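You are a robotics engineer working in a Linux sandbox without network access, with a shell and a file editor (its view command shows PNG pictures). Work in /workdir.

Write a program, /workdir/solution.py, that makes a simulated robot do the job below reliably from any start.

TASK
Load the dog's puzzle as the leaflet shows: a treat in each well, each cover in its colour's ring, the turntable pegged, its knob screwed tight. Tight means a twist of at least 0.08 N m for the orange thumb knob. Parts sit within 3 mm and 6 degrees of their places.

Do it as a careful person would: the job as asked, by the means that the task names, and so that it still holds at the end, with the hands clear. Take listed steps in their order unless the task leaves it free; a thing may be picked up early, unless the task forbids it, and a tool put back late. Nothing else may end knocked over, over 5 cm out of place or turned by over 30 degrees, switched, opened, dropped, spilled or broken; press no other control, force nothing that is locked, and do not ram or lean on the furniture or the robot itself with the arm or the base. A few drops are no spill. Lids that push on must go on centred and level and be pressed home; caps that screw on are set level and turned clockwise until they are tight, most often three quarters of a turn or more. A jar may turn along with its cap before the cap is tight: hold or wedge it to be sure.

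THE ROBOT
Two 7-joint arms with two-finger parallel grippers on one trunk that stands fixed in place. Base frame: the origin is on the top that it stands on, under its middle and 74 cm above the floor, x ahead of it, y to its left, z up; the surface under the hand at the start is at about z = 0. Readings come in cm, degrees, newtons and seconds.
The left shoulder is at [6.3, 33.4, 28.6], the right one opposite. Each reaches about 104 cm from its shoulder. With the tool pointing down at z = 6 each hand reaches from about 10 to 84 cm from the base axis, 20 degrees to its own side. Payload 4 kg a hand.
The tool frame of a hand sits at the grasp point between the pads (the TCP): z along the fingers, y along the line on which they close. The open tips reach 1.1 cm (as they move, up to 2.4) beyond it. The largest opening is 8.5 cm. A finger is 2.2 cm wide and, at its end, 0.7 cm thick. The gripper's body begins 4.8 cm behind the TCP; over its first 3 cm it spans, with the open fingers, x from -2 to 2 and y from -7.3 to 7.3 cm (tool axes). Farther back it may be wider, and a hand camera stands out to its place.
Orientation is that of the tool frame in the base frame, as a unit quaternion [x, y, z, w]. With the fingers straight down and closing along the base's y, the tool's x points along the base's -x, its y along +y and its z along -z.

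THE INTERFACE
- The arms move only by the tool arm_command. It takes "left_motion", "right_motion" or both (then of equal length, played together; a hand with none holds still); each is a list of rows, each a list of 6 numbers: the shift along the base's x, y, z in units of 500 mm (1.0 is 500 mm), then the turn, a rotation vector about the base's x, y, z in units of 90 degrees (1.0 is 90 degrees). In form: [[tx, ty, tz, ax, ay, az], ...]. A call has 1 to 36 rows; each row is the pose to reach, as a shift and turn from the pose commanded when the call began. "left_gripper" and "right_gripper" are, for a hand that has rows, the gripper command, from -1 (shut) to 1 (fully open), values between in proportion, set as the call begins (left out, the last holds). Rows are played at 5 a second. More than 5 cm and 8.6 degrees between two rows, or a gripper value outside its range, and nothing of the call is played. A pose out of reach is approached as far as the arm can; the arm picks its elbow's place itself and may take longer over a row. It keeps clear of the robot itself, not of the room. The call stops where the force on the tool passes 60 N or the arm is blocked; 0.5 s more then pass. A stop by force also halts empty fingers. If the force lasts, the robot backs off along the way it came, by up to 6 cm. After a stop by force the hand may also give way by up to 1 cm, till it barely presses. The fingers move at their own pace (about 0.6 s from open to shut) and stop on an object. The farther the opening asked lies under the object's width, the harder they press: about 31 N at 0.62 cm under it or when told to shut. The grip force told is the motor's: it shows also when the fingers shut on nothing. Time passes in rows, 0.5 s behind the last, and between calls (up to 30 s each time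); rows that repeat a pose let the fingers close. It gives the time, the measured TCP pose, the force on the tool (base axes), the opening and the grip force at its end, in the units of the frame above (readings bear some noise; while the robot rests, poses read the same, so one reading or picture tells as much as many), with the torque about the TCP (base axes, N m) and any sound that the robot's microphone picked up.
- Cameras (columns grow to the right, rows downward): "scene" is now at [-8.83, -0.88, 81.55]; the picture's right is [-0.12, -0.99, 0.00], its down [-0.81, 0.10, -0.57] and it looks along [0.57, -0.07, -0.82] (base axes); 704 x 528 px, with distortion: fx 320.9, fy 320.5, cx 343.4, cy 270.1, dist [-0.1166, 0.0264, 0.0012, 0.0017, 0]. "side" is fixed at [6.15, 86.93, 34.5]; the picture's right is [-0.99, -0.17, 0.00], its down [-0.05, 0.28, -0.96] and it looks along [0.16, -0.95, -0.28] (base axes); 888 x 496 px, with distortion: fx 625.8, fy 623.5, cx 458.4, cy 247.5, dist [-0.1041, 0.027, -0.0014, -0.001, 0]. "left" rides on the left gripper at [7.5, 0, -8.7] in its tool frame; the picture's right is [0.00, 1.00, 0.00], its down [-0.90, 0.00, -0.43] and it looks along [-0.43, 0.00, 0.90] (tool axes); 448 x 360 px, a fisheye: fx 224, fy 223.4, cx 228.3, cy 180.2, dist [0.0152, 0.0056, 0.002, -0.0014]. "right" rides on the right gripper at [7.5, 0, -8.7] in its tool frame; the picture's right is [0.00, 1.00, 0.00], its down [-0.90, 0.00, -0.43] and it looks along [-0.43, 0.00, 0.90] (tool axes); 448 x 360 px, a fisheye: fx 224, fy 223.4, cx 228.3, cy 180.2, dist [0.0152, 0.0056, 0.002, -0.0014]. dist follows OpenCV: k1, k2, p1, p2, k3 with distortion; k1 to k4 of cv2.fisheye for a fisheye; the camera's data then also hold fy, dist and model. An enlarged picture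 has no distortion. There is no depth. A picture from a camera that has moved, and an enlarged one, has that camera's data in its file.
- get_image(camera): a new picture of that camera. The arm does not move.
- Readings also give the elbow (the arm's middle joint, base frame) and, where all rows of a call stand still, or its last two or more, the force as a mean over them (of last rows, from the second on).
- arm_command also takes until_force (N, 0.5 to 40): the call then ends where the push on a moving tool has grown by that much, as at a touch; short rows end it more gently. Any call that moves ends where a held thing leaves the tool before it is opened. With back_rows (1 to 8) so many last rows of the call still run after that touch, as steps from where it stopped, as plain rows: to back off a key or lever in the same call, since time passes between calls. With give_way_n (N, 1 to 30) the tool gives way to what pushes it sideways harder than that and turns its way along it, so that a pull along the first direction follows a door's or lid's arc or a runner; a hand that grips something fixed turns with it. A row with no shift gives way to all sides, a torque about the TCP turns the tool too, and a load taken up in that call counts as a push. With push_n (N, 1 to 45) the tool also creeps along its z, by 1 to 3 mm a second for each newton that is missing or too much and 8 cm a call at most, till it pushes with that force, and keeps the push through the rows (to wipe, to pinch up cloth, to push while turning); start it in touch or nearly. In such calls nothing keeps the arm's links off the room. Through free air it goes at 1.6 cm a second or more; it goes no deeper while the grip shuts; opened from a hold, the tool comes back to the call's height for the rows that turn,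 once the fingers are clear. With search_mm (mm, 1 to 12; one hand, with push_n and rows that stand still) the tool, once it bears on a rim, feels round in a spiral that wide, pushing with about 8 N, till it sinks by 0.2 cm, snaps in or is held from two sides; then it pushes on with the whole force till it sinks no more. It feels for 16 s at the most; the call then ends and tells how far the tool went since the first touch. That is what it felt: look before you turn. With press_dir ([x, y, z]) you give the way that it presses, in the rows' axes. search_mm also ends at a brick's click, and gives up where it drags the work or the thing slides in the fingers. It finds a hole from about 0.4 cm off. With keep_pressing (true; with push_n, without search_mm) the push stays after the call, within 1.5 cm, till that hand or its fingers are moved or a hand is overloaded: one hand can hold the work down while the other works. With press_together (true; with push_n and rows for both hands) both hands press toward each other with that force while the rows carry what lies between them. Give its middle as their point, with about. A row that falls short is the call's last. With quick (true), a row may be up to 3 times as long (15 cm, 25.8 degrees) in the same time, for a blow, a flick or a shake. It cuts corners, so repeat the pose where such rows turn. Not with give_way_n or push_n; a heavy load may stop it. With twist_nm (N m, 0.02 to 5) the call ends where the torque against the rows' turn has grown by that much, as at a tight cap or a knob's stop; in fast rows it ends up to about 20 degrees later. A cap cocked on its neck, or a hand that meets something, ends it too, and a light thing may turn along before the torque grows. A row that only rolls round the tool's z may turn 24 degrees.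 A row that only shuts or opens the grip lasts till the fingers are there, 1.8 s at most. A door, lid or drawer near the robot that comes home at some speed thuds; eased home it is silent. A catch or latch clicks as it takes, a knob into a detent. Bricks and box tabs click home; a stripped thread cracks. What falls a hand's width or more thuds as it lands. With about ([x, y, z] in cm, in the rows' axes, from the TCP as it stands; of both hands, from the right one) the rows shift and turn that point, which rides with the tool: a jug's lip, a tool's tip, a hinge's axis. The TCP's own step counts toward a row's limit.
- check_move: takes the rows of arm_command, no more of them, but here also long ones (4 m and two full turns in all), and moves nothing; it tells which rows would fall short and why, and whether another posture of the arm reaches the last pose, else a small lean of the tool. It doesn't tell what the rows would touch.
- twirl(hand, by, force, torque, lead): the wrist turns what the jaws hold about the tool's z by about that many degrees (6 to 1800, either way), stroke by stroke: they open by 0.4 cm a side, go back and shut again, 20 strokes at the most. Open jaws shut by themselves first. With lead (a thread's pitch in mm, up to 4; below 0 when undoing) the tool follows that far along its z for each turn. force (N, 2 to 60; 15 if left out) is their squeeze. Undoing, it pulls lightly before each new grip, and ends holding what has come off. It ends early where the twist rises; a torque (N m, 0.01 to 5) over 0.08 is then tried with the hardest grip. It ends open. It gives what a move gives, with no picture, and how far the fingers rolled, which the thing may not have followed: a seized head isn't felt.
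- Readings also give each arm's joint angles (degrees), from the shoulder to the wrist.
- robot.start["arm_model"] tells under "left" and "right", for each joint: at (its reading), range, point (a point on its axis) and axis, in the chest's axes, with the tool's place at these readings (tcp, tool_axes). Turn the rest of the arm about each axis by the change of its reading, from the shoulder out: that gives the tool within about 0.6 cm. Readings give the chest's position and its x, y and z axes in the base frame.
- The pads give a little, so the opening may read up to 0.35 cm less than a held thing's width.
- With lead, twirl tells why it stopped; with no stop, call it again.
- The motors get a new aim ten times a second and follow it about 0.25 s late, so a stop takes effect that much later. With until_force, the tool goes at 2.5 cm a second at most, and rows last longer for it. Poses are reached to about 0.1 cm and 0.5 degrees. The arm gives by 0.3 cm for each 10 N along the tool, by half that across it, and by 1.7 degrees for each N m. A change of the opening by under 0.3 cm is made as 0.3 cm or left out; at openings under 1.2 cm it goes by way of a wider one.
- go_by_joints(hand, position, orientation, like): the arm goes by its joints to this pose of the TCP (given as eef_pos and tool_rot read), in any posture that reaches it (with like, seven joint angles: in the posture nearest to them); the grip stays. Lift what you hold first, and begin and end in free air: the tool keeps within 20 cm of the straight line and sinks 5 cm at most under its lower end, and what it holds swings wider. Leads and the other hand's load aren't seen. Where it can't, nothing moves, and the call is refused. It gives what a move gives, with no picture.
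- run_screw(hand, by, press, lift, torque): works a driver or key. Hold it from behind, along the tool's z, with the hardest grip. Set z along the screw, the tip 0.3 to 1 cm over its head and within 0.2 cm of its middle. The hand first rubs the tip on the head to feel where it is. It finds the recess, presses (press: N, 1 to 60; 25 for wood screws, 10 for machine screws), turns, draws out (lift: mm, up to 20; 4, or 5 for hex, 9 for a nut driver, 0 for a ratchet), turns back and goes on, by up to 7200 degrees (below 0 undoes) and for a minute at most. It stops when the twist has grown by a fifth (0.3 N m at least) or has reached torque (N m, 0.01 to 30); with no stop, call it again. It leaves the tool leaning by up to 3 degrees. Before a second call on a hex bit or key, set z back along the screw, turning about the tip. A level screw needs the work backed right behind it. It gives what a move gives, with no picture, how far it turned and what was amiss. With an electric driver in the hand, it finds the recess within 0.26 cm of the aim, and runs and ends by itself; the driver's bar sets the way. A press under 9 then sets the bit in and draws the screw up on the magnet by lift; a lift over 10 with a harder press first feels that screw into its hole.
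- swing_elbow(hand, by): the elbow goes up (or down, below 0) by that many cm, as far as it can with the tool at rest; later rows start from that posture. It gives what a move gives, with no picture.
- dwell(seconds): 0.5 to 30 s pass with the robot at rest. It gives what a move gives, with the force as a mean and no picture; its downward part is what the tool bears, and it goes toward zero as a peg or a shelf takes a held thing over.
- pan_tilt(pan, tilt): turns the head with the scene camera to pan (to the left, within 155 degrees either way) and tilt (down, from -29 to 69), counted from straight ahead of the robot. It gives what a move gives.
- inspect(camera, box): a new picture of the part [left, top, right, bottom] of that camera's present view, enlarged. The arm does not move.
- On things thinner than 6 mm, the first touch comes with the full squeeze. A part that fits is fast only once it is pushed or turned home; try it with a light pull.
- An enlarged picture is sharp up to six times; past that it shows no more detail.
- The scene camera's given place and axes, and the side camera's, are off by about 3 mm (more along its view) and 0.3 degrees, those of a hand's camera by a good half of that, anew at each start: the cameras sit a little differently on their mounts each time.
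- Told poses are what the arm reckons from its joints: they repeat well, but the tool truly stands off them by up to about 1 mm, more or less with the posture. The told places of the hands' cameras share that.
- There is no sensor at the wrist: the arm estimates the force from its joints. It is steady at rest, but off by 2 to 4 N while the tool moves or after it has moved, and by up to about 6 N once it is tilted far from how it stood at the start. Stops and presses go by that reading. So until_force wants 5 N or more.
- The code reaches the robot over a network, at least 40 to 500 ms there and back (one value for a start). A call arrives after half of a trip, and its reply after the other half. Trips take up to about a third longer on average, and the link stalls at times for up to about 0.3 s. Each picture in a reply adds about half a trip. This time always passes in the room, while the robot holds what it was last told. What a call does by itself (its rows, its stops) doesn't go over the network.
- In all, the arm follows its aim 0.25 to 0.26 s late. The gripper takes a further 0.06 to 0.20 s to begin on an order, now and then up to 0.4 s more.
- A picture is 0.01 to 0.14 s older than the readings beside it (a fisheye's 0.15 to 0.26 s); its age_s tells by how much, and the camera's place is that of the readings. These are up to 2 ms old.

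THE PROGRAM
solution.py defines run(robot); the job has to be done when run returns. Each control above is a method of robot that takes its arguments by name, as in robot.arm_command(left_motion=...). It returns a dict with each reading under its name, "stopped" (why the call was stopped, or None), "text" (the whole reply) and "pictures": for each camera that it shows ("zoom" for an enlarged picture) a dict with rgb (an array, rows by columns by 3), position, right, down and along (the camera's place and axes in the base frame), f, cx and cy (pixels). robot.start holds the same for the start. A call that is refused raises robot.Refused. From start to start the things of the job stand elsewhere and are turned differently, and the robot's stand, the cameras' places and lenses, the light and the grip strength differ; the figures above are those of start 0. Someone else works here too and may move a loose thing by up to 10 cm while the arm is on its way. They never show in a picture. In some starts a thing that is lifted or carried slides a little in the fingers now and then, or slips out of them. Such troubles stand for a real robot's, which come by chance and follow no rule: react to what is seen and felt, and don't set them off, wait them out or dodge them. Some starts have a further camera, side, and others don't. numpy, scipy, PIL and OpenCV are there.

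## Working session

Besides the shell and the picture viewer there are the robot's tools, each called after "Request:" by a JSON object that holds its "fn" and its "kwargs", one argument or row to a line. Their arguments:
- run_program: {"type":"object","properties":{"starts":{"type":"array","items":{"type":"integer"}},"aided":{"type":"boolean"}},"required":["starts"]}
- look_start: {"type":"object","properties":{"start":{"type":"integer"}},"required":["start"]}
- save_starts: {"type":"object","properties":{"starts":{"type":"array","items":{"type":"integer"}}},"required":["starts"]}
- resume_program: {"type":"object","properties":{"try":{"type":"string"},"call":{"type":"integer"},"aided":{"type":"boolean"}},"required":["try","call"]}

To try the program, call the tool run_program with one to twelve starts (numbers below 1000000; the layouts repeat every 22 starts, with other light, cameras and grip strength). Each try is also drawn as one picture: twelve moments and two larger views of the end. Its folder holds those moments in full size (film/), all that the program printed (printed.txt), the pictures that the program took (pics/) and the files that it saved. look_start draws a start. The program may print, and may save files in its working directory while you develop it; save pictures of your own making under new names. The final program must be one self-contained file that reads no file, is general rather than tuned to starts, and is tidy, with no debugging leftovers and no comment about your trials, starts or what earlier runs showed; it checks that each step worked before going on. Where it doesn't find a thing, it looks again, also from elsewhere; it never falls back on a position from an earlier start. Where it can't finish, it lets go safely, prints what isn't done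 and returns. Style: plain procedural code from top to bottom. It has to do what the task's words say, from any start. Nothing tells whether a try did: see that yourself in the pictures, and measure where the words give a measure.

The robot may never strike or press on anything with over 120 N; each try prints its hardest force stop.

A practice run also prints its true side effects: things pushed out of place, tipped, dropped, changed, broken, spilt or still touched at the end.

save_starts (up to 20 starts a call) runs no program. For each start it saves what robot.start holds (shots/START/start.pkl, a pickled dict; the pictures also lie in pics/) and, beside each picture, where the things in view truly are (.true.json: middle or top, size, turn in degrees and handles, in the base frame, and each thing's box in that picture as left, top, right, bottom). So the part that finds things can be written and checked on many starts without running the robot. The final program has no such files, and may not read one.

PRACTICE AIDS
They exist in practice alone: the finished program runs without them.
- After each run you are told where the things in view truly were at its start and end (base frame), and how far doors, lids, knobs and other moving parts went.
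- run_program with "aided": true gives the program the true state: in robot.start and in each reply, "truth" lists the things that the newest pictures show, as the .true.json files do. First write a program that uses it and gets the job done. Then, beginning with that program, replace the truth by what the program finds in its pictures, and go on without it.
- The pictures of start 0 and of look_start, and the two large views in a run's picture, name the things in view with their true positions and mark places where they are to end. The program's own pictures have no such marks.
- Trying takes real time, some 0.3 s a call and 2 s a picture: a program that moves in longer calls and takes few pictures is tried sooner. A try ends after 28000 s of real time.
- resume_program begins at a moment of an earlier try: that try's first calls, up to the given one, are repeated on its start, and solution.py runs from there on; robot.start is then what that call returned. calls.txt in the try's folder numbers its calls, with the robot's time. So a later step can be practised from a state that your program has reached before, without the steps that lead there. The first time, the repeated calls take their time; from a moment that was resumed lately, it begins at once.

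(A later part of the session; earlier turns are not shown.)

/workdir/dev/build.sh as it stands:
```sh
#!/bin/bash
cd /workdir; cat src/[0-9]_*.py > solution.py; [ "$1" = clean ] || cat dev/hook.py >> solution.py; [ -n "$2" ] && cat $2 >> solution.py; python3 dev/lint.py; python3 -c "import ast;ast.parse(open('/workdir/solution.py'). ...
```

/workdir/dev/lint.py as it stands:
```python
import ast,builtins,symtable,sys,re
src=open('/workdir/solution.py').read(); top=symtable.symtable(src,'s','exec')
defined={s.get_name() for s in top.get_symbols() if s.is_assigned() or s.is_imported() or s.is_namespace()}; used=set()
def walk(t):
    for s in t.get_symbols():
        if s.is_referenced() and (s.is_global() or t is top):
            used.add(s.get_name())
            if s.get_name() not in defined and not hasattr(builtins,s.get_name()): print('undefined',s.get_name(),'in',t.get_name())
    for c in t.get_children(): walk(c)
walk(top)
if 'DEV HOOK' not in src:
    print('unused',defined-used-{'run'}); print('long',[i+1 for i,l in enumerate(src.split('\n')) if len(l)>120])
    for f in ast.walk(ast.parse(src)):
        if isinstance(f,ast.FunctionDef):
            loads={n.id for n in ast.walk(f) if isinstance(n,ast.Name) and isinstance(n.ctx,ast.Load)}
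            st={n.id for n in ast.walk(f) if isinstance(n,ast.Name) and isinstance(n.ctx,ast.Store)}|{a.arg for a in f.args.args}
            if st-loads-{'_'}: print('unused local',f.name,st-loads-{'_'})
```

```bash
cd /workdir && sed -n 800,1130p solution.py
```

```text
    """The pose of a part that is in place, or None."""
    return next((FIXTURES["board"] @ pose for placed, pose in PLACED if placed == name), None)


def support(view, name, point):
    """The height of what a part rests on at a point: the table, the tray, the board or the turntable."""
    turntable = placed_pose("turntable")
    if turntable is not None and np.hypot(*(point - turntable[:3, 3])[:2]) < 7.5:
        return BOARD_TOP + DISC_TOP
    if on_board(point):
        return BOARD_TOP
    if name == "treat" and np.nanmean(colour_map(view, "pale", circle(2.2, TRAY_TOP, point)[None])) > 0.4:
        return TRAY_TOP
    return 0.0


def sized_patches(view, name, points):
    """The grid points of the patches that have a thing's colour and about its size, the best sized first."""
    colour, width, height = THINGS[name]
    usual = 0.8 * width ** 2 + 0.5 * width * height
    found = []
    for centre, area, group in patches(view, colour, points, 0.42 * width):
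        found.append((area / usual, group))
        if name == "treat" and area > 1.3 * usual:      # it may be two that touch
            side = (group - centre) @ np.linalg.svd(group - centre, full_matrices=False)[2][0] > 0
            found += [(area / usual / 2, group[side]), (area / usual / 2, group[~side])]
    least = 0.15 if name == "treat" else 0.3    # blur eats much of so small a patch
    return [group for size, group in sorted(found, key=lambda entry: abs(np.log(entry[0]))) if least < size < 2.6]


def along_sight(eye, points, z):
    """Where the lines of sight to points pass a height."""
    return eye + (points - eye) * (z - eye[2]) / (points[..., 2:] - eye[2])


def well_round(eye, points):
    """The well through whose mouth all of the points are seen, or None."""
    mouth = carried(np.linalg.inv(FIXTURES["board"]), along_sight(eye, points, BOARD_TOP))[:, :2]
    return next((well for well in PLAIN_WELLS + RINGS
                 if np.linalg.norm(mouth - well, axis=1).max() < (3.0 if well in RINGS else 2.25)), None)


def is_sunk(name, pose):
    return name == "treat" and on_board(pose[:3, 3]) and pose[2, 3] < BOARD_TOP - 2


def candidates(view, name, centre, half, step):
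    """Rough upright poses at which a view may show a thing within half (cm) of a centre, the likeliest first."""
    eye, height = view[0]["pose"][:3, 3], THINGS[name][2]
    if name == "turntable":
        score, pose = match(view, PATTERNS[name], grid(centre, half, 2 * step, DISC_TOP), range(0, 360, 10))
        found = [(pose[None, :3, 3], heading(pose))] if score > 0.35 else []
    else:
        found = [(group, 0.0) for group in sized_patches(view, name, grid(centre, half, step, height / 2))]
    poses = []
    for group, yaw in found:
        point = group.mean(0)
        well = well_round(eye, group) if name == "treat" else None
        if well in SEATS["treat"]:
            poses.append(seat_pose(name, well))
        elif well is None and on_table(point) and leaflet_gap(np.linspace(eye, point, 100)).min() > 0.5:
            upper = along_sight(eye, point, point[2] + BOARD_TOP)
            floor = support(view, name, upper if on_board(upper) else point)
            poses.append(pose_at((*along_sight(eye, point, point[2] + floor)[:2], floor), yaw))
    poses.sort(key=lambda pose: name == "treat" and pose[2, 3] == 0)
    return [pose for pose in poses if is_free(name, pose)]


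def is_free(name, pose):
    """Whether what shows at a pose can be a thing of its own, not a piece or the shadow of something else."""
    if name == "stand":
        return pose[2, 3] == 0 and room_at(middle(name, pose)) > -0.5
    return name != "treat" or all(np.hypot(*(middle(other, seen) - pose[:3, 3])[:2]) > THINGS[other][1] / 2 + 0.7
                                  for other in ("peg", "knob", *COVERS) for seen in LOOSE.get(other, []))


def is_new(name, pose):
    gaps = [np.hypot(*(middle(name, pose) - middle(name, known))[:2]) for known in LOOSE[name]]
    return min(gaps, default=np.inf) > 0.85 * THINGS[name][1]


def darkness(picture, pose, inner, outer):
    """How much darker a part's foot is at an inner radius than at an outer one, as a share of the brightness."""
    centre, around = (sampled(picture["hsv"], project(picture, carried(pose, circle(radius))[None]))[..., 2]
                      for radius in (inner, outer))
    return np.median(1 - centre / (around + 1e-6))


def refitted(picture, name, pose):
    """A part's pose measured near a known one, resting in the same way, and the share that bears it out.

    An outline can't tell a part's ends apart, but the hollow in a knob's or a cover's foot does.
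    """
    askew = np.abs(lean(pose) - np.array([0, 90, COVER_LYING, 180])).min() > 0.01
    turns = name in ("treat", "turntable") or 45 < lean(pose) < 135
    pose, share, _ = fit([picture], name, pose, [1, 1, askew, 8 * askew, 8 * askew, 20 * turns], 1.0)
    points = surface(name, pose)
    coloured = sampled(mask(picture, THINGS[name][0]), project(picture, (points[None] + middle(name, pose)) / 2))
    if coloured.mean() < 0.2 or points[:, 2].min() < -1:
        return pose, 0.0
    sight_line = pose[:3, 3] - picture["pose"][:3, 3]
    facing = sight_line @ pose[:3, 2] / np.linalg.norm(sight_line)      # 1 if the foot faces the camera
    if name == "knob" and abs(facing) > 0.6 and share > LIKELY:
        shown = pose if facing > 0 else upturned(name, pose)
        pose = shown if darkness(picture, shown, 0.15, 1.0) > 0.35 else upturned(name, shown)
    if name in COVERS and facing > 0.45:
        share *= 1.2 if darkness(picture, pose, 1.7, 2.2) > 0.2 else 0.6
    return pose, share


def resting_pose(picture, name, guess):
    """How a part rests near a rough upright pose, and the share of its outline that bears this out."""
    fits = [refitted(picture, name, guess @ pose_at((0, 0, 0), yaw))
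            for yaw in ((0, 30, -30) if name == "treat" else (0,))]
    if fits[0][1] < SURE and name not in ("treat", "turntable"):
        others = [lying_pose(name, guess[:3, 3], yaw) for yaw in range(0, 360, 30)] + [upturned(name, guess)]
        fits += [refitted(picture, name, other) for other in others]
    best, share = max(fits, key=lambda result: result[1])
    for pose in (fits[0][0], best) if share < SURE else ():     # it may rest askew on something
        askew, _ = refitted(picture, name, pose @ pose_at((0, 0, 0), 0, 1))
        askew, better = refitted(picture, name, askew)
        fits.append((askew, better - 0.15))
    return max(fits, key=lambda result: result[1])


def find_table(views):
    """Find the wooden table, which has walls behind it and to its right, and how much room each bare spot has."""
    points = grid((32, 0), 95, 0.5, 0)
    wood = np.max([np.nan_to_num(colour_map(view, "wood", points)) for view in views], axis=0) > 0.5
    _, labels, stats, _ = cv2.connectedComponentsWithStats(
        cv2.morphologyEx(wood.astype(np.uint8), cv2.MORPH_OPEN, disc(3, 0.5)))
    top = labels == 1 + stats[1:, cv2.CC_STAT_AREA].argmax()
    turned = pose_at((0, 0, 0), wrapped(cv2.minAreaRect(points[top][:, :2].astype(np.float32))[2], 90))
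    low, high = np.percentile(carried(np.linalg.inv(turned), points[top]), (0.2, 99.8), axis=0)
    FIXTURES["corner"] = turned @ pose_at((high[0], low[1], 0))
    FIXTURES["table"] = (high - low)[:2]
    bare = cv2.morphologyEx(top.astype(np.uint8), cv2.MORPH_CLOSE, disc(3, 0.5))
    FIXTURES["bare"] = points[top], 0.5 * cv2.distanceTransform(bare, cv2.DIST_L2, 5)[top]


def find_leaflet(views):
    """Find the leaflet, which stands in the arms' way. Its last pose is kept if no view shows it well."""
    guesses = [match(view, PATTERNS["leaflet"], grid((55, 0), 45, 0.5, 0), range(-40, 41, 2))[1] for view in views]
    fits = [fit(view[:1], "leaflet", guess, LEVEL_SPREAD, 2.0)[:2] for view, guess in zip(views, guesses)]
    pose, share = next((result for result in fits if result[1] > 0.85), max(fits, key=lambda result: result[1]))
    if share > 0.55:
        FIXTURES["leaflet"] = pose


def find_board(view, centre, half):
    """The board's likeliest pose within half (cm) of a centre, and the share of its outline that bears this out."""
    _, pose = match(view, PATTERNS["board"], grid(centre, half, 0.4, BOARD_TOP), range(0, 360, 5))
    return fit(view, "board", pose, LEVEL_SPREAD, 2.0)[:2]


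def measure_board(view):
    """Measure the board's pose anew, since it may have been moved. Tells whether that worked."""
    fits = [fit(view, "board", FIXTURES["board"], LEVEL_SPREAD, reach)[:2] for reach in (0.2, 0.5, 1.0)]
    if max(share for _, share in fits) < 0.4:
        fits.append(find_board(view, FIXTURES["board"][:3, 3], 25))
    pose, share = max(fits, key=lambda result: result[1])
    if share > 0.25:
        FIXTURES["board"] = pose
    return share > 0.25


def note_loose(robot, views, name):
    """Add the parts of a name that the cameras' present views show to those known, after a close look at each.

    Places where grips have come to nothing count for less. Parts that lie on the board come first.
    """
    doubtful = []
    for view in views:
        for guess in candidates(view, name, *WHOLE_TABLE, 0.2)[:12] if is_missing(name) else []:
            if is_missing(name) and is_new(name, guess):
                pose, share = guess, 1.0
                if not is_sunk(name, guess):
                    pose, share = resting_pose(close_up(robot, view[0], name, guess), name, guess)
                share -= 0.1 * sum(np.hypot(*(grip[:3, 3] - middle(name, pose))[:2]) < 2.5 for _, grip in TRIED)
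                if share > SURE and is_new(name, pose):
                    LOOSE[name].append(pose)
                elif share > LIKELY:
                    doubtful.append((share, pose))
    for _, pose in sorted(doubtful, key=lambda entry: -entry[0]):
        if is_missing(name) and is_new(name, pose):
            LOOSE[name].append(pose)
    LOOSE[name].sort(key=lambda pose: not on_board(pose[:3, 3]))


def is_missing(name):
    return len(LOOSE[name]) < len(SEATS[name])


def ring_places(view):
    """Which ring has which cover's colour."""
    rings = np.array([carried(FIXTURES["board"], circle(2.8, 0, ring)) for ring in RINGS])
    shares = [np.nansum(colour_map(view, THINGS[cover][0], rings), axis=1) for cover in COVERS]
    return {cover: [RINGS[index]] for cover, index in zip(COVERS, linear_sum_assignment(shares, maximize=True)[1])}


def parked_views(robot, pan):
    """Views of the table from the head's camera, turned by pan, and from those of the parked hands."""
    for hand in SIDES:
        set_opening(robot, hand, 8.5)
    noted(robot.pan_tilt(pan=pan, tilt=64))
    scene = look(robot, "scene")
    halves = [enlarged(robot, scene, np.array([32.0, y, 0]), 30) for y in (27, -27)]
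    return [[scene, *halves]] + [[look(robot, hand)] for hand in SIDES]


def board_view(views):
    """Note the board's pose from the first of the views that shows it. Gives that view, or None."""
    for view in views:
        pose, share = find_board(view, (30, 0), 55)
        if share > 0.25:
            FIXTURES["board"] = pose
            return view
    return None


def survey(robot):
    """Look over the table, with the head turned to either side if need be, and note where everything is."""
    for pan in (0, 25, -25):
        views = parked_views(robot, pan)
        view = board_view(views)
        if view is not None:
            break
    if "board" not in FIXTURES:
        raise RuntimeError("the board was not found")
    if not SEATS:
        find_table(views)
        SEATS.update(turntable=[(0, 0)], peg=[PEG_HOLE], knob=[(0, 0)], **ring_places(view), treat=PLAIN_WELLS + RINGS)
    find_leaflet(views)
    LOOSE.clear()
    for name in SEATS:
        LOOSE[name] = []
        note_loose(robot, views, name)
    LOOSE["stand"] = candidates(views[0], "stand", *WHOLE_TABLE, 0.2)[:2]


def sunk_treat(robot, where):
    """The pose of the topmost treat in a well, as a hand's camera shows it from straight above, or None."""
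    eye = carried(FIXTURES["board"], (*where, 19))
    hand, lookout = easiest(np.array([pose_at(eye, yaw, tilt) @ pose_at(-CAMERA)
                                      for yaw in range(0, 360, 15) for tilt in (0, 15, -15, 30)]), 3.3, 0)
    if hand is None or not travel(robot, hand, lookout):
        return None
    wide = look(robot, hand)
    view = [wide, enlarged(robot, wide, carried(FIXTURES["board"], (*where, 0)), 5)]
    measure_board(view)
    goal = seat_pose("treat", where)
    found = patches(view, "brown", grid(goal[:2, 3], 2.6, 0.04, goal[2, 3] + 1.45), 0.7)
    _, area, group = max(found, key=lambda patch: patch[1], default=(None, 0, None))
    if area < 1.2 or well_round(wide["pose"][:3, 3], group) != where:
        return None
    centre, _, yaw = cv2.minAreaRect(group[:, :2].astype(np.float32))
    pose = pose_at((*centre, goal[2, 3]), heading(goal) + wrapped(yaw - heading(goal), 90))
    if area > 2.9 and where not in SEATS["treat"]:      # one that lies on another looks larger
        return raised(pose, THINGS["treat"][2])
    return pose


def look_from_nearby(robot, name):
    """Take the hands' cameras over the table till a part of a name shows; for a treat, over the filled wells too."""
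    for hand, side in SIDES.items():
        for x, y, yaw, tilt in LOOKOUTS:
            lookout = pose_at((x, side * y, 34), side * yaw, tilt)
            if not LOOSE[name] and np.isfinite(effort(hand, lookout[None], 8.5, 0)[0]) and travel(robot, hand, lookout):
                note_loose(robot, [[look(robot, hand)]], name)
    for well in PLAIN_WELLS + RINGS if name == "treat" else []:
        pose = None if LOOSE[name] or well in SEATS[name] else sunk_treat(robot, well)
        if pose is not None and not is_sunk(name, pose):
            LOOSE[name].append(pose)


def search(robot, name):
    """Look for a part all over the table: with the arms parked, then from nearby, and then all over again."""
    for _ in range(2):
        for hand in SIDES:
            park(robot, hand)
        survey(robot)
        look_from_nearby(robot, name)
        if LOOSE[name]:
            return
        TRIED.clear()   # places that were given up count again
    raise RuntimeError(f"the {name} was not found")


def sight(robot, hand, name):
    """Measure the first known part of a name anew with a hand's camera, or else the nearest one that shows.

    Gives its pose, or None if no such part shows.
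    """
    wide, known = look(robot, hand), LOOSE[name].pop(0)
    seen, share = refitted(close_up(robot, wide, name, known), name, known)
    found = candidates([wide], name, middle(name, known), 18, 0.15) if share < SURE else []
    for guess in sorted(found, key=lambda pose: np.linalg.norm(middle(name, pose) - middle(name, known)))[:3]:
        if not is_sunk(name, guess) and share < SURE:
            other = resting_pose(close_up(robot, wide, name, guess), name, guess)
            seen, share = max((seen, share), other, key=lambda result: result[1])
    if share < LIKELY:
        return None
    others, LOOSE[name] = LOOSE[name] + [pose for pose in found if pose[2, 3] == TRAY_TOP], [seen]
    for pose in others:
        if is_new(name, pose):
            LOOSE[name].append(pose)
    return seen


def calibrate(robot, hand):
    """Find how a hand's camera sits on its mount, from three sides of one place over the board."""
    for _ in range(3):
        centre = carried(FIXTURES["board"], (6.9, 0, 12))
        spots = grid(centre, 15, 1.5, centre[2]).reshape(-1, 3)
        away = np.degrees(np.arctan2(spots[:, 1] - SIDES[hand] * SHOULDER[1], spots[:, 0] - SHOULDER[0]))
        poses = np.array([[pose_at(spot, yaw + turn * SIDES[hand]) for spot, yaw in zip(spots, away)]
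                          for turn in (-100, 0, 100)])
        cost = sum(effort(hand, row, 8.5, 0) for row in poses) + np.linalg.norm(spots - centre, axis=1)
        pictures = [look(robot, hand) for pose in poses[:, cost.argmin()] if travel(robot, hand, pose)]
        if len(pictures) == 3:
            board, share, move = fit(pictures, "board", FIXTURES["board"], LEVEL_SPREAD, 1.6, np.full(6, 0.2))
            if share > 0.4:
                FIXTURES["board"], MOUNTS[hand] = board, MOUNTS[hand] @ move
                return
        park(robot, hand)
        survey(robot)
    raise RuntimeError(f"the {hand} hand's camera could not be set against the board")


# ---------------------------------------------------------------- the job
```

```bash
cd /workdir && sed -n 1130,1460p solution.py
```

```text
ORDER = ["treat", "turntable", "peg", "knob", *COVERS]     # as on the leaflet
KNOB_TIGHT = 2.2    # the height of the knob's foot over the board when it is screwed down
KNOB_TWIST = 0.15   # N m: well over the 0.08 that counts as tight
THREAD_PITCH = 1.25     # mm


def holds(hand, name):
    return abs(opening_of(hand) - BITES[name][1]) < 0.45


def approach(robot, hand, name, pose, grip, opening):
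    """Bring a hand close over a part, looking at it from above and from close by.

    Gives the part's pose and the grip as they were seen, or None if the part is not as it was thought to be.
    """
    set_opening(robot, hand, opening)
    if not travel(robot, hand, raised(grip, CARRY_HEIGHT - pose[2, 3])):
        LOOSE[name] = []
        return None
    for _ in range(2):
        seen = sight(robot, hand, name)
        if seen is None:
            LOOSE[name] = []
            return None
        spin = heading(np.linalg.inv(pose) @ seen)
        if name != "turntable":
            seen = seen @ pose_at((0, 0, 0), (wrapped(spin, 90) if name == "treat" else 0) - spin)
        if np.linalg.norm((seen - pose)[:3, 3]) > 1.5 or np.abs(seen - pose)[:3, :3].max() > 0.2:
            return None
        pose, grip = seen, seen @ np.linalg.inv(pose) @ grip
        clear = surface(name, pose)[:, 2].max() + 1.2 + finger_drop(grip)
        settle(robot, hand, raised(grip, clear - grip[2, 3]), (0, 0, -1.6))
    return pose, grip


def pick(robot, hand, name, pose, grip):
    """Grip a part that the hand is close over, and lift it. Gives its pose in the hand, or None."""
    if not glide(robot, hand, grip, 0.5, until_force=8):
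        settle(robot, hand, grip, (0, 0, -1.6))
    if np.linalg.norm((hand_pose(hand) - grip)[:3, 3]) > 0.4:
        return None
    set_opening(robot, hand, 0)
    if not holds(hand, name):
        set_opening(robot, hand, max(opening_of(hand), BITES[name][1]) + 1.6)
        return None
    held = np.linalg.inv(hand_pose(hand)) @ pose
    held[1, 3] -= middle(name, held)[1]
    del LOOSE[name][0]
    rise(robot, hand, grip[2, 3] + CARRY_HEIGHT - pose[2, 3])
    return held


def measure_held(robot, hand, wide, name, held):
    """A held part's pose in the hand, measured anew, since it may have slid or turned between the pads."""
    frame = hand_pose(hand)
    picture = wide if name == "turntable" else enlarged(robot, wide, middle(name, frame @ held),
                                                        0.55 * max(THINGS[name][1:]) + 1)
    pictures = [{**picture, "pose": np.linalg.inv(frame) @ picture["pose"]}]
    depth, spin = float(name != "treat"), 2.0 * (name == "turntable")
    pose, share, _ = fit(pictures, name, held, [0.3, 0.3, depth, 0, 0, spin], 0.8)
    if share < 0.6:
        turned, better, _ = fit(pictures, name, held, [0.5, 0.3, depth, 0, 10, spin], 1.5)
        if better > share + 0.15:
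            return turned
    return pose if share > 0.3 else held


def aim(view, name, where):
    """Where a part is to go. The peg goes between the turntable's hole and the board's, if these differ."""
    goal = seat_pose(name, where)
    if name == "peg":
        turntable, share, _ = fit(view, "turntable", placed_pose("turntable"), LEVEL_SPREAD, 0.8)
        if share > 0.3:
            goal[:2, 3] += 0.65 * (carried(turntable, (*PEG_HOLE, 0)) - goal[:3, 3])[:2]
    return goal


def lower(robot, hand, name, held, place):
    """Lower a held part into its place till it bears, feeling for the way in if it is caught at the mouth.

    Tells whether it is in.
    """
    depth = HEIGHTS[name][0] - HEIGHTS[name][1]
    above = raised(place, depth + 0.8)
    if glide(robot, hand, raised(place, hand_pose(hand)[2, 3] - place[2, 3])) or glide(robot, hand, above, 1.5):
        return False
    settle(robot, hand, above, held[:3, 3])
    for past in (0.0 if name == "treat" else 0.4, 0.0):     # the hand springs back from the first touch
        if holds(hand, name) and hand_pose(hand)[2, 3] > place[2, 3] + 0.2:
            glide(robot, hand, raised(place, -past), 0.15, until_force=6)
    if holds(hand, name) and hand_pose(hand)[2, 3] > place[2, 3] + max(depth / 2, 0.4) and name != "treat":
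        noted(robot.arm_command(**{hand + "_motion": [[0.0] * 6] * 3}, push_n=8, search_mm=4, press_dir=[0, 0, -1]))
    return holds(hand, name) and hand_pose(hand)[2, 3] < place[2, 3] + 0.4


def put(robot, hand, name, held, where):
    """Carry a held part to its place on the board. Gives whether it got there, and its pose in the hand."""
    tried = []
    for _ in range(4):
        goal = seat_pose(name, where)
        places, cost = (array[0] for array in placings(hand, name, held[None], goal))
        cost += detour(hand, places) + 3 * sum(places[:, :3, 0] @ place[:3, 0] > 0.7 for place in tried)
        if not holds(hand, name) or not np.isfinite(cost.min()):
            break
        place = places[cost.argmin()]
        tried.append(place)
        lookout = raised(viewing_poses(name, place[None])[0], CARRY_HEIGHT - (place @ held)[2, 3])
        if not travel(robot, hand, lookout, load_balls(name, held)):
            continue
        wide = look(robot, hand)
        if not holds(hand, name):
            break
        expected, held = held, measure_held(robot, hand, wide, name, held)
        view = [wide, enlarged(robot, wide, carried(FIXTURES["board"], (*where, 0)), 7)]
        if (not measure_board(view) or np.linalg.norm((seat_pose(name, where) - goal)[:3, 3]) > 1.5
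                or lean(np.linalg.inv(expected) @ held) > 3):
            continue
        place = aim(view, name, where) @ np.linalg.inv(goal) @ place @ expected @ np.linalg.inv(held)
        if lower(robot, hand, name, held, place):
            return True, held
        if holds(hand, name):
            rise(robot, hand, lookout[2, 3])
    return False, held


def set_down(robot, hand, name, held, spots):
    """Lower a held part till it bears: at the spot that is easiest to reach, or where it is if none is in reach."""
    plans = [placings(hand, name, held[None], spot) for spot in spots]
    options = [option for places, costs in plans for option in zip(places[0], costs[0])]
    place, cost = min(options, key=lambda option: option[1], default=(None, np.inf))
    if np.isfinite(cost):
        travel(robot, hand, raised(place, CARRY_HEIGHT), load_balls(name, held))
    for _ in range(2):
        foot = surface(name, hand_pose(hand) @ held)[:, 2].min()
        if holds(hand, name) and foot > 0.2:
            glide(robot, hand, raised(hand_pose(hand), -foot - 0.3), 0.3, until_force=7)


def let_go(robot, hand, width):
    """Open the fingers to a width at least, and draw the hand straight up."""
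    if opening_of(hand) < width - 0.3:
        set_opening(robot, hand, width)
    rise(robot, hand, CARRY_HEIGHT + 4)


def slide(robot, hand, touch, goal):
    """Press the shut fingertips on a part at one pose of the hand, and draw it along to another."""
    set_opening(robot, hand, 0)
    if not glide(robot, hand, raised(touch, 1.0), 1.5):
        settle(robot, hand, raised(touch, 1.0), (0, 0, -finger_length(0)))
        if glide(robot, hand, raised(touch, -0.5), 0.15, until_force=6):
            goal = raised(goal, hand_pose(hand)[2, 3] - goal[2, 3])
            glide(robot, hand, goal, 0.1, push_n=6, press_dir=[0, 0, -1])
    let_go(robot, hand, 0)


def drag_out(robot, name, pose):
    """Draw a part out of a tight corner, so that it can be gripped."""
    hand, touch, shift = plan_drag(name, pose)
    TRIED.append((hand, pose if hand is None else touch))
    seen = None if hand is None else approach(robot, hand, name, pose, touch, 0)
    if seen is not None:
        slide(robot, hand, seen[1], nudged(seen[1], np.r_[shift, 0, 0, 0]))
    if seen is not None or hand is None:
        LOOSE[name] = []


def bed_treat(robot, where):
    """Check that a well holds a treat, and slide that to the middle if it lies off. Gives its pose on the board."""
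    for tries_left in (2, 1, 0):
        pose = sunk_treat(robot, where)
        if pose is None:
            return None
        goal = seat_pose("treat", where)
        off = np.linalg.inv(goal) @ pose
        if not tries_left or (np.hypot(*off[:2, 3]) < 0.22 and abs(heading(off)) < 5):
            break
        tip = (pose[:3, 3] + goal[:3, 3]) / 2 + (0, 0, THINGS["treat"][2] + finger_length(0))
        hand, over = easiest(np.array([pose_at(tip + (0, 0, 1), yaw) for yaw in range(0, 360, 15)]), 0, 7)
        if hand is None or not travel(robot, hand, raised(over, 7)):
            break
        slide(robot, hand, raised(over, -1), goal @ np.linalg.inv(pose) @ over)
    return np.linalg.inv(FIXTURES["board"]) @ pose


def seated_pose(robot, hand, name, where):
    """A part's pose on the board if a hand's camera shows it in its place, else None; the knob at any height."""
    wide = look(robot, hand)
    measure_board([wide])
    goal = raised(seat_pose(name, where), -0.4 * (name == "knob"))
    spread = [0.3, 0.3, name == "knob", 0, 0, 5 * (name == "turntable")]
    pose, share, _ = fit([close_up(robot, wide, name, goal)], name, goal, spread, 0.2 if name in COVERS else 0.8)
    off = np.linalg.inv(goal) @ pose
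    good = share > 0.5 and np.hypot(*off[:2, 3]) < 0.3 and abs(heading(off)) < 1.8
    return np.linalg.inv(FIXTURES["board"]) @ pose if good else None


def start_thread(robot, hand, axis):
    """Press the held knob onto its stud and turn it clockwise about a point on its axis, so that its thread takes."""
    rows = [[0.0] * 6] * 3 + [[0, 0, 0, 0, 0, -turn / 90] for turn in range(8, 241, 8)]
    about = (axis - hand_pose(hand)[:3, 3]) * (1, 1, 0)
    noted(robot.arm_command(**{hand + "_motion": rows}, about=about.tolist(), push_n=6, press_dir=[0, 0, -1]))


def twirl_tight(robot, hand):
    """Turn the knob till it meets the twist wanted and then turns no farther. Tells whether it did."""
    for _ in range(10):
        set_opening(robot, hand, BITES["knob"][1] + 0.8)
        glide(robot, hand, raised(hand_pose(hand), BOARD_TOP + KNOB_TIGHT + 3.35 - hand_pose(hand)[2, 3]), 0.5)
        stopped = noted(robot.twirl(hand=hand, by=1800, force=15, torque=KNOB_TWIST, lead=THREAD_PITCH))
        if stopped and ("twist" not in stopped or READINGS["fingers rolled"] < 20):
            return "twist" in stopped
    return False


def screw(robot, hand, held):
    """Screw the knob that the hand holds on its stud tight. Gives its pose on the board, or None if it came off."""
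    knob = hand_pose(hand) @ held
    for _ in range(3):
        start_thread(robot, hand, knob[:3, 3])
        tight = twirl_tight(robot, hand)
        let_go(robot, hand, BITES["knob"][1] + 0.8)
        found = seated_pose(robot, hand, "knob", (0, 0))
        if found is None and not tight:
            return None
        if found is not None and tight and found[2, 3] < KNOB_TIGHT + 0.4:
            return found
        knob = FIXTURES["board"] @ (pose_at((0, 0, KNOB_TIGHT)) if found is None else found)
        grips = np.array([knob @ pose_at((0, 0, BITES["knob"][0] + 1.6), yaw) for yaw in range(0, 360, 10)])
        grip = grips[np.abs(joints_for(hand, grips)[:, 6] * SIDES[hand] + 100).argmin()]
        if not travel(robot, hand, raised(grip, 5)) or glide(robot, hand, grip, 0.5, until_force=8):
            break
        set_opening(robot, hand, 0)
        if not holds(hand, "knob"):
            return None
    raise RuntimeError("the knob could not be screwed tight")


def deliver(robot, hand, name, held, spot):
    """Take a held part to its place, or else to the table, and let go. Gives its pose on the board if it sits there."""
    where = SEATS[name][0]
    arrived, held = put(robot, hand, name, held, where) if spot is None else (False, held)
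    if not arrived and holds(hand, name):
        set_down(robot, hand, name, held, free_spots(name, np.eye(4)) if spot is None else [spot])
    if arrived and name == "knob":
        return screw(robot, hand, held)
    let_go(robot, hand, max(opening_of(hand), BITES[name][1]) + 0.8)
    if not arrived:
        return None
    return bed_treat(robot, where) if name == "treat" else seated_pose(robot, hand, name, where)


def note_placed(name, pose):
    """Note a part's pose on the board. With None it went astray, and all of its name have to be looked for again."""
    if pose is None:
        LOOSE[name] = []
    else:
        SEATS[name].remove(nearest_seat(name, FIXTURES["board"] @ pose))
        PLACED.append((name, pose))


def nearest_seat(name, pose):
    return min(SEATS[name], key=lambda where: np.linalg.norm((seat_pose(name, where) - pose)[:2, 3]))


def move_part(robot, name, pose):
    """Take a part to its place, or a step toward it: to a spot from where it can get there, or out of a corner."""
    hand, grip, spot = plan_step(name, pose, seat_pose(name, SEATS[name][0]))
    if hand is None:
        drag_out(robot, name, pose)
        return
    TRIED.append((hand, grip))
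    seen = approach(robot, hand, name, pose, grip, BITES[name][1] + 1.6)
    held = None if seen is None else pick(robot, hand, name, *seen)
    if held is None:
        let_go(robot, hand, 0)
    else:
        note_placed(name, deliver(robot, hand, name, held, spot))


def install(robot, name):
    """Bring a part to its place on the board and check that it sits there, trying again as needed."""
    wanted = len(SEATS[name])
    TRIED.clear()
    for _ in range(20):
        if not LOOSE[name]:
            search(robot, name)
        pose = LOOSE[name][0]
        if is_sunk(name, pose):
            TRIED.append((None, LOOSE[name].pop(0)))
            note_placed(name, bed_treat(robot, nearest_seat(name, pose)))
        else:
            move_part(robot, name, pose)
        if len(SEATS[name]) < wanted:
            return
    raise RuntimeError(f"the {name} could not be brought to its place")


def stand_down(robot, hand):
    """Lower what a hand may still hold till it bears, let go of it, and take the hand clear."""
    if opening_of(hand) > 1 and READINGS[hand + "_gripper_force"] > 10:
        glide(robot, hand, raised(hand_pose(hand), 2.6 - hand_pose(hand)[2, 3]), 0.5, until_force=7)
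    let_go(robot, hand, min(opening_of(hand) + 0.8, 8.5))
    if "corner" in FIXTURES:
        park(robot, hand)


def run(robot):
    for store in (READINGS, GAINS, MOUNTS, FIXTURES, LOOSE, SEATS, PLACED, TRIED):
        store.clear()
    READINGS.update(robot.start)
    try:
        park_at_first(robot)
        survey(robot)
        for hand in SIDES:
            calibrate(robot, hand)
        for name in ORDER:
            while SEATS[name]:
                install(robot, name)
        print("Done: the puzzle is loaded.")
    except Exception as trouble:    # whatever went wrong, the hands have to let go safely
        print(f"Stopped: {trouble}. Not done: {', '.join(name for name in ORDER if SEATS.get(name, True))}.")
    for hand in SIDES:
        stand_down(robot, hand)
```

```bash
cd /workdir && (timeout 500 python3 dev/kin.py 0 1 2 2>&1 | tail -20); ls runs | tail -8; dev/build.sh clean; md5sum solution.py
```

```text
0 ok t502 cpu3 tr:R8 r0 tr:R8 r0 tr:R8 r0 tr:R16 l0 tr:L16 l0 tu:R0 pe:R0 kn:L0 gr:L0 ye:L0 re:R8 ['limit left [ 41.  58.   0.   0.   0. 122. 139.]'] 
1 ok t484 cpu3 tr:R0 r0 tr:R8 r0 tr:R8 r0 tr:R8 r0 tr:R8 r0 tu:L8 pe:L0 kn:L0 gr:R16 ye:L8 re:R8 [] 
2 ok t441 cpu3 tr:R0 r0 tr:R8 r0 tr:L0 l0 tr:L0 l0 tr:L0 l0 tu:L8 pe:L16 kn:R0 gr:R0 ye:R0 re:R0 ['limit left [  1.   9.   0.  89.   0.  82. 178.]'] 
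018_start143
018_start144
018_start145
019_start50
019_start51
019_start55
019_start60
019_start63
unused set()
long []
1454 solution.py
1201d64b2e415399eed780d94350aa10  solution.py
```

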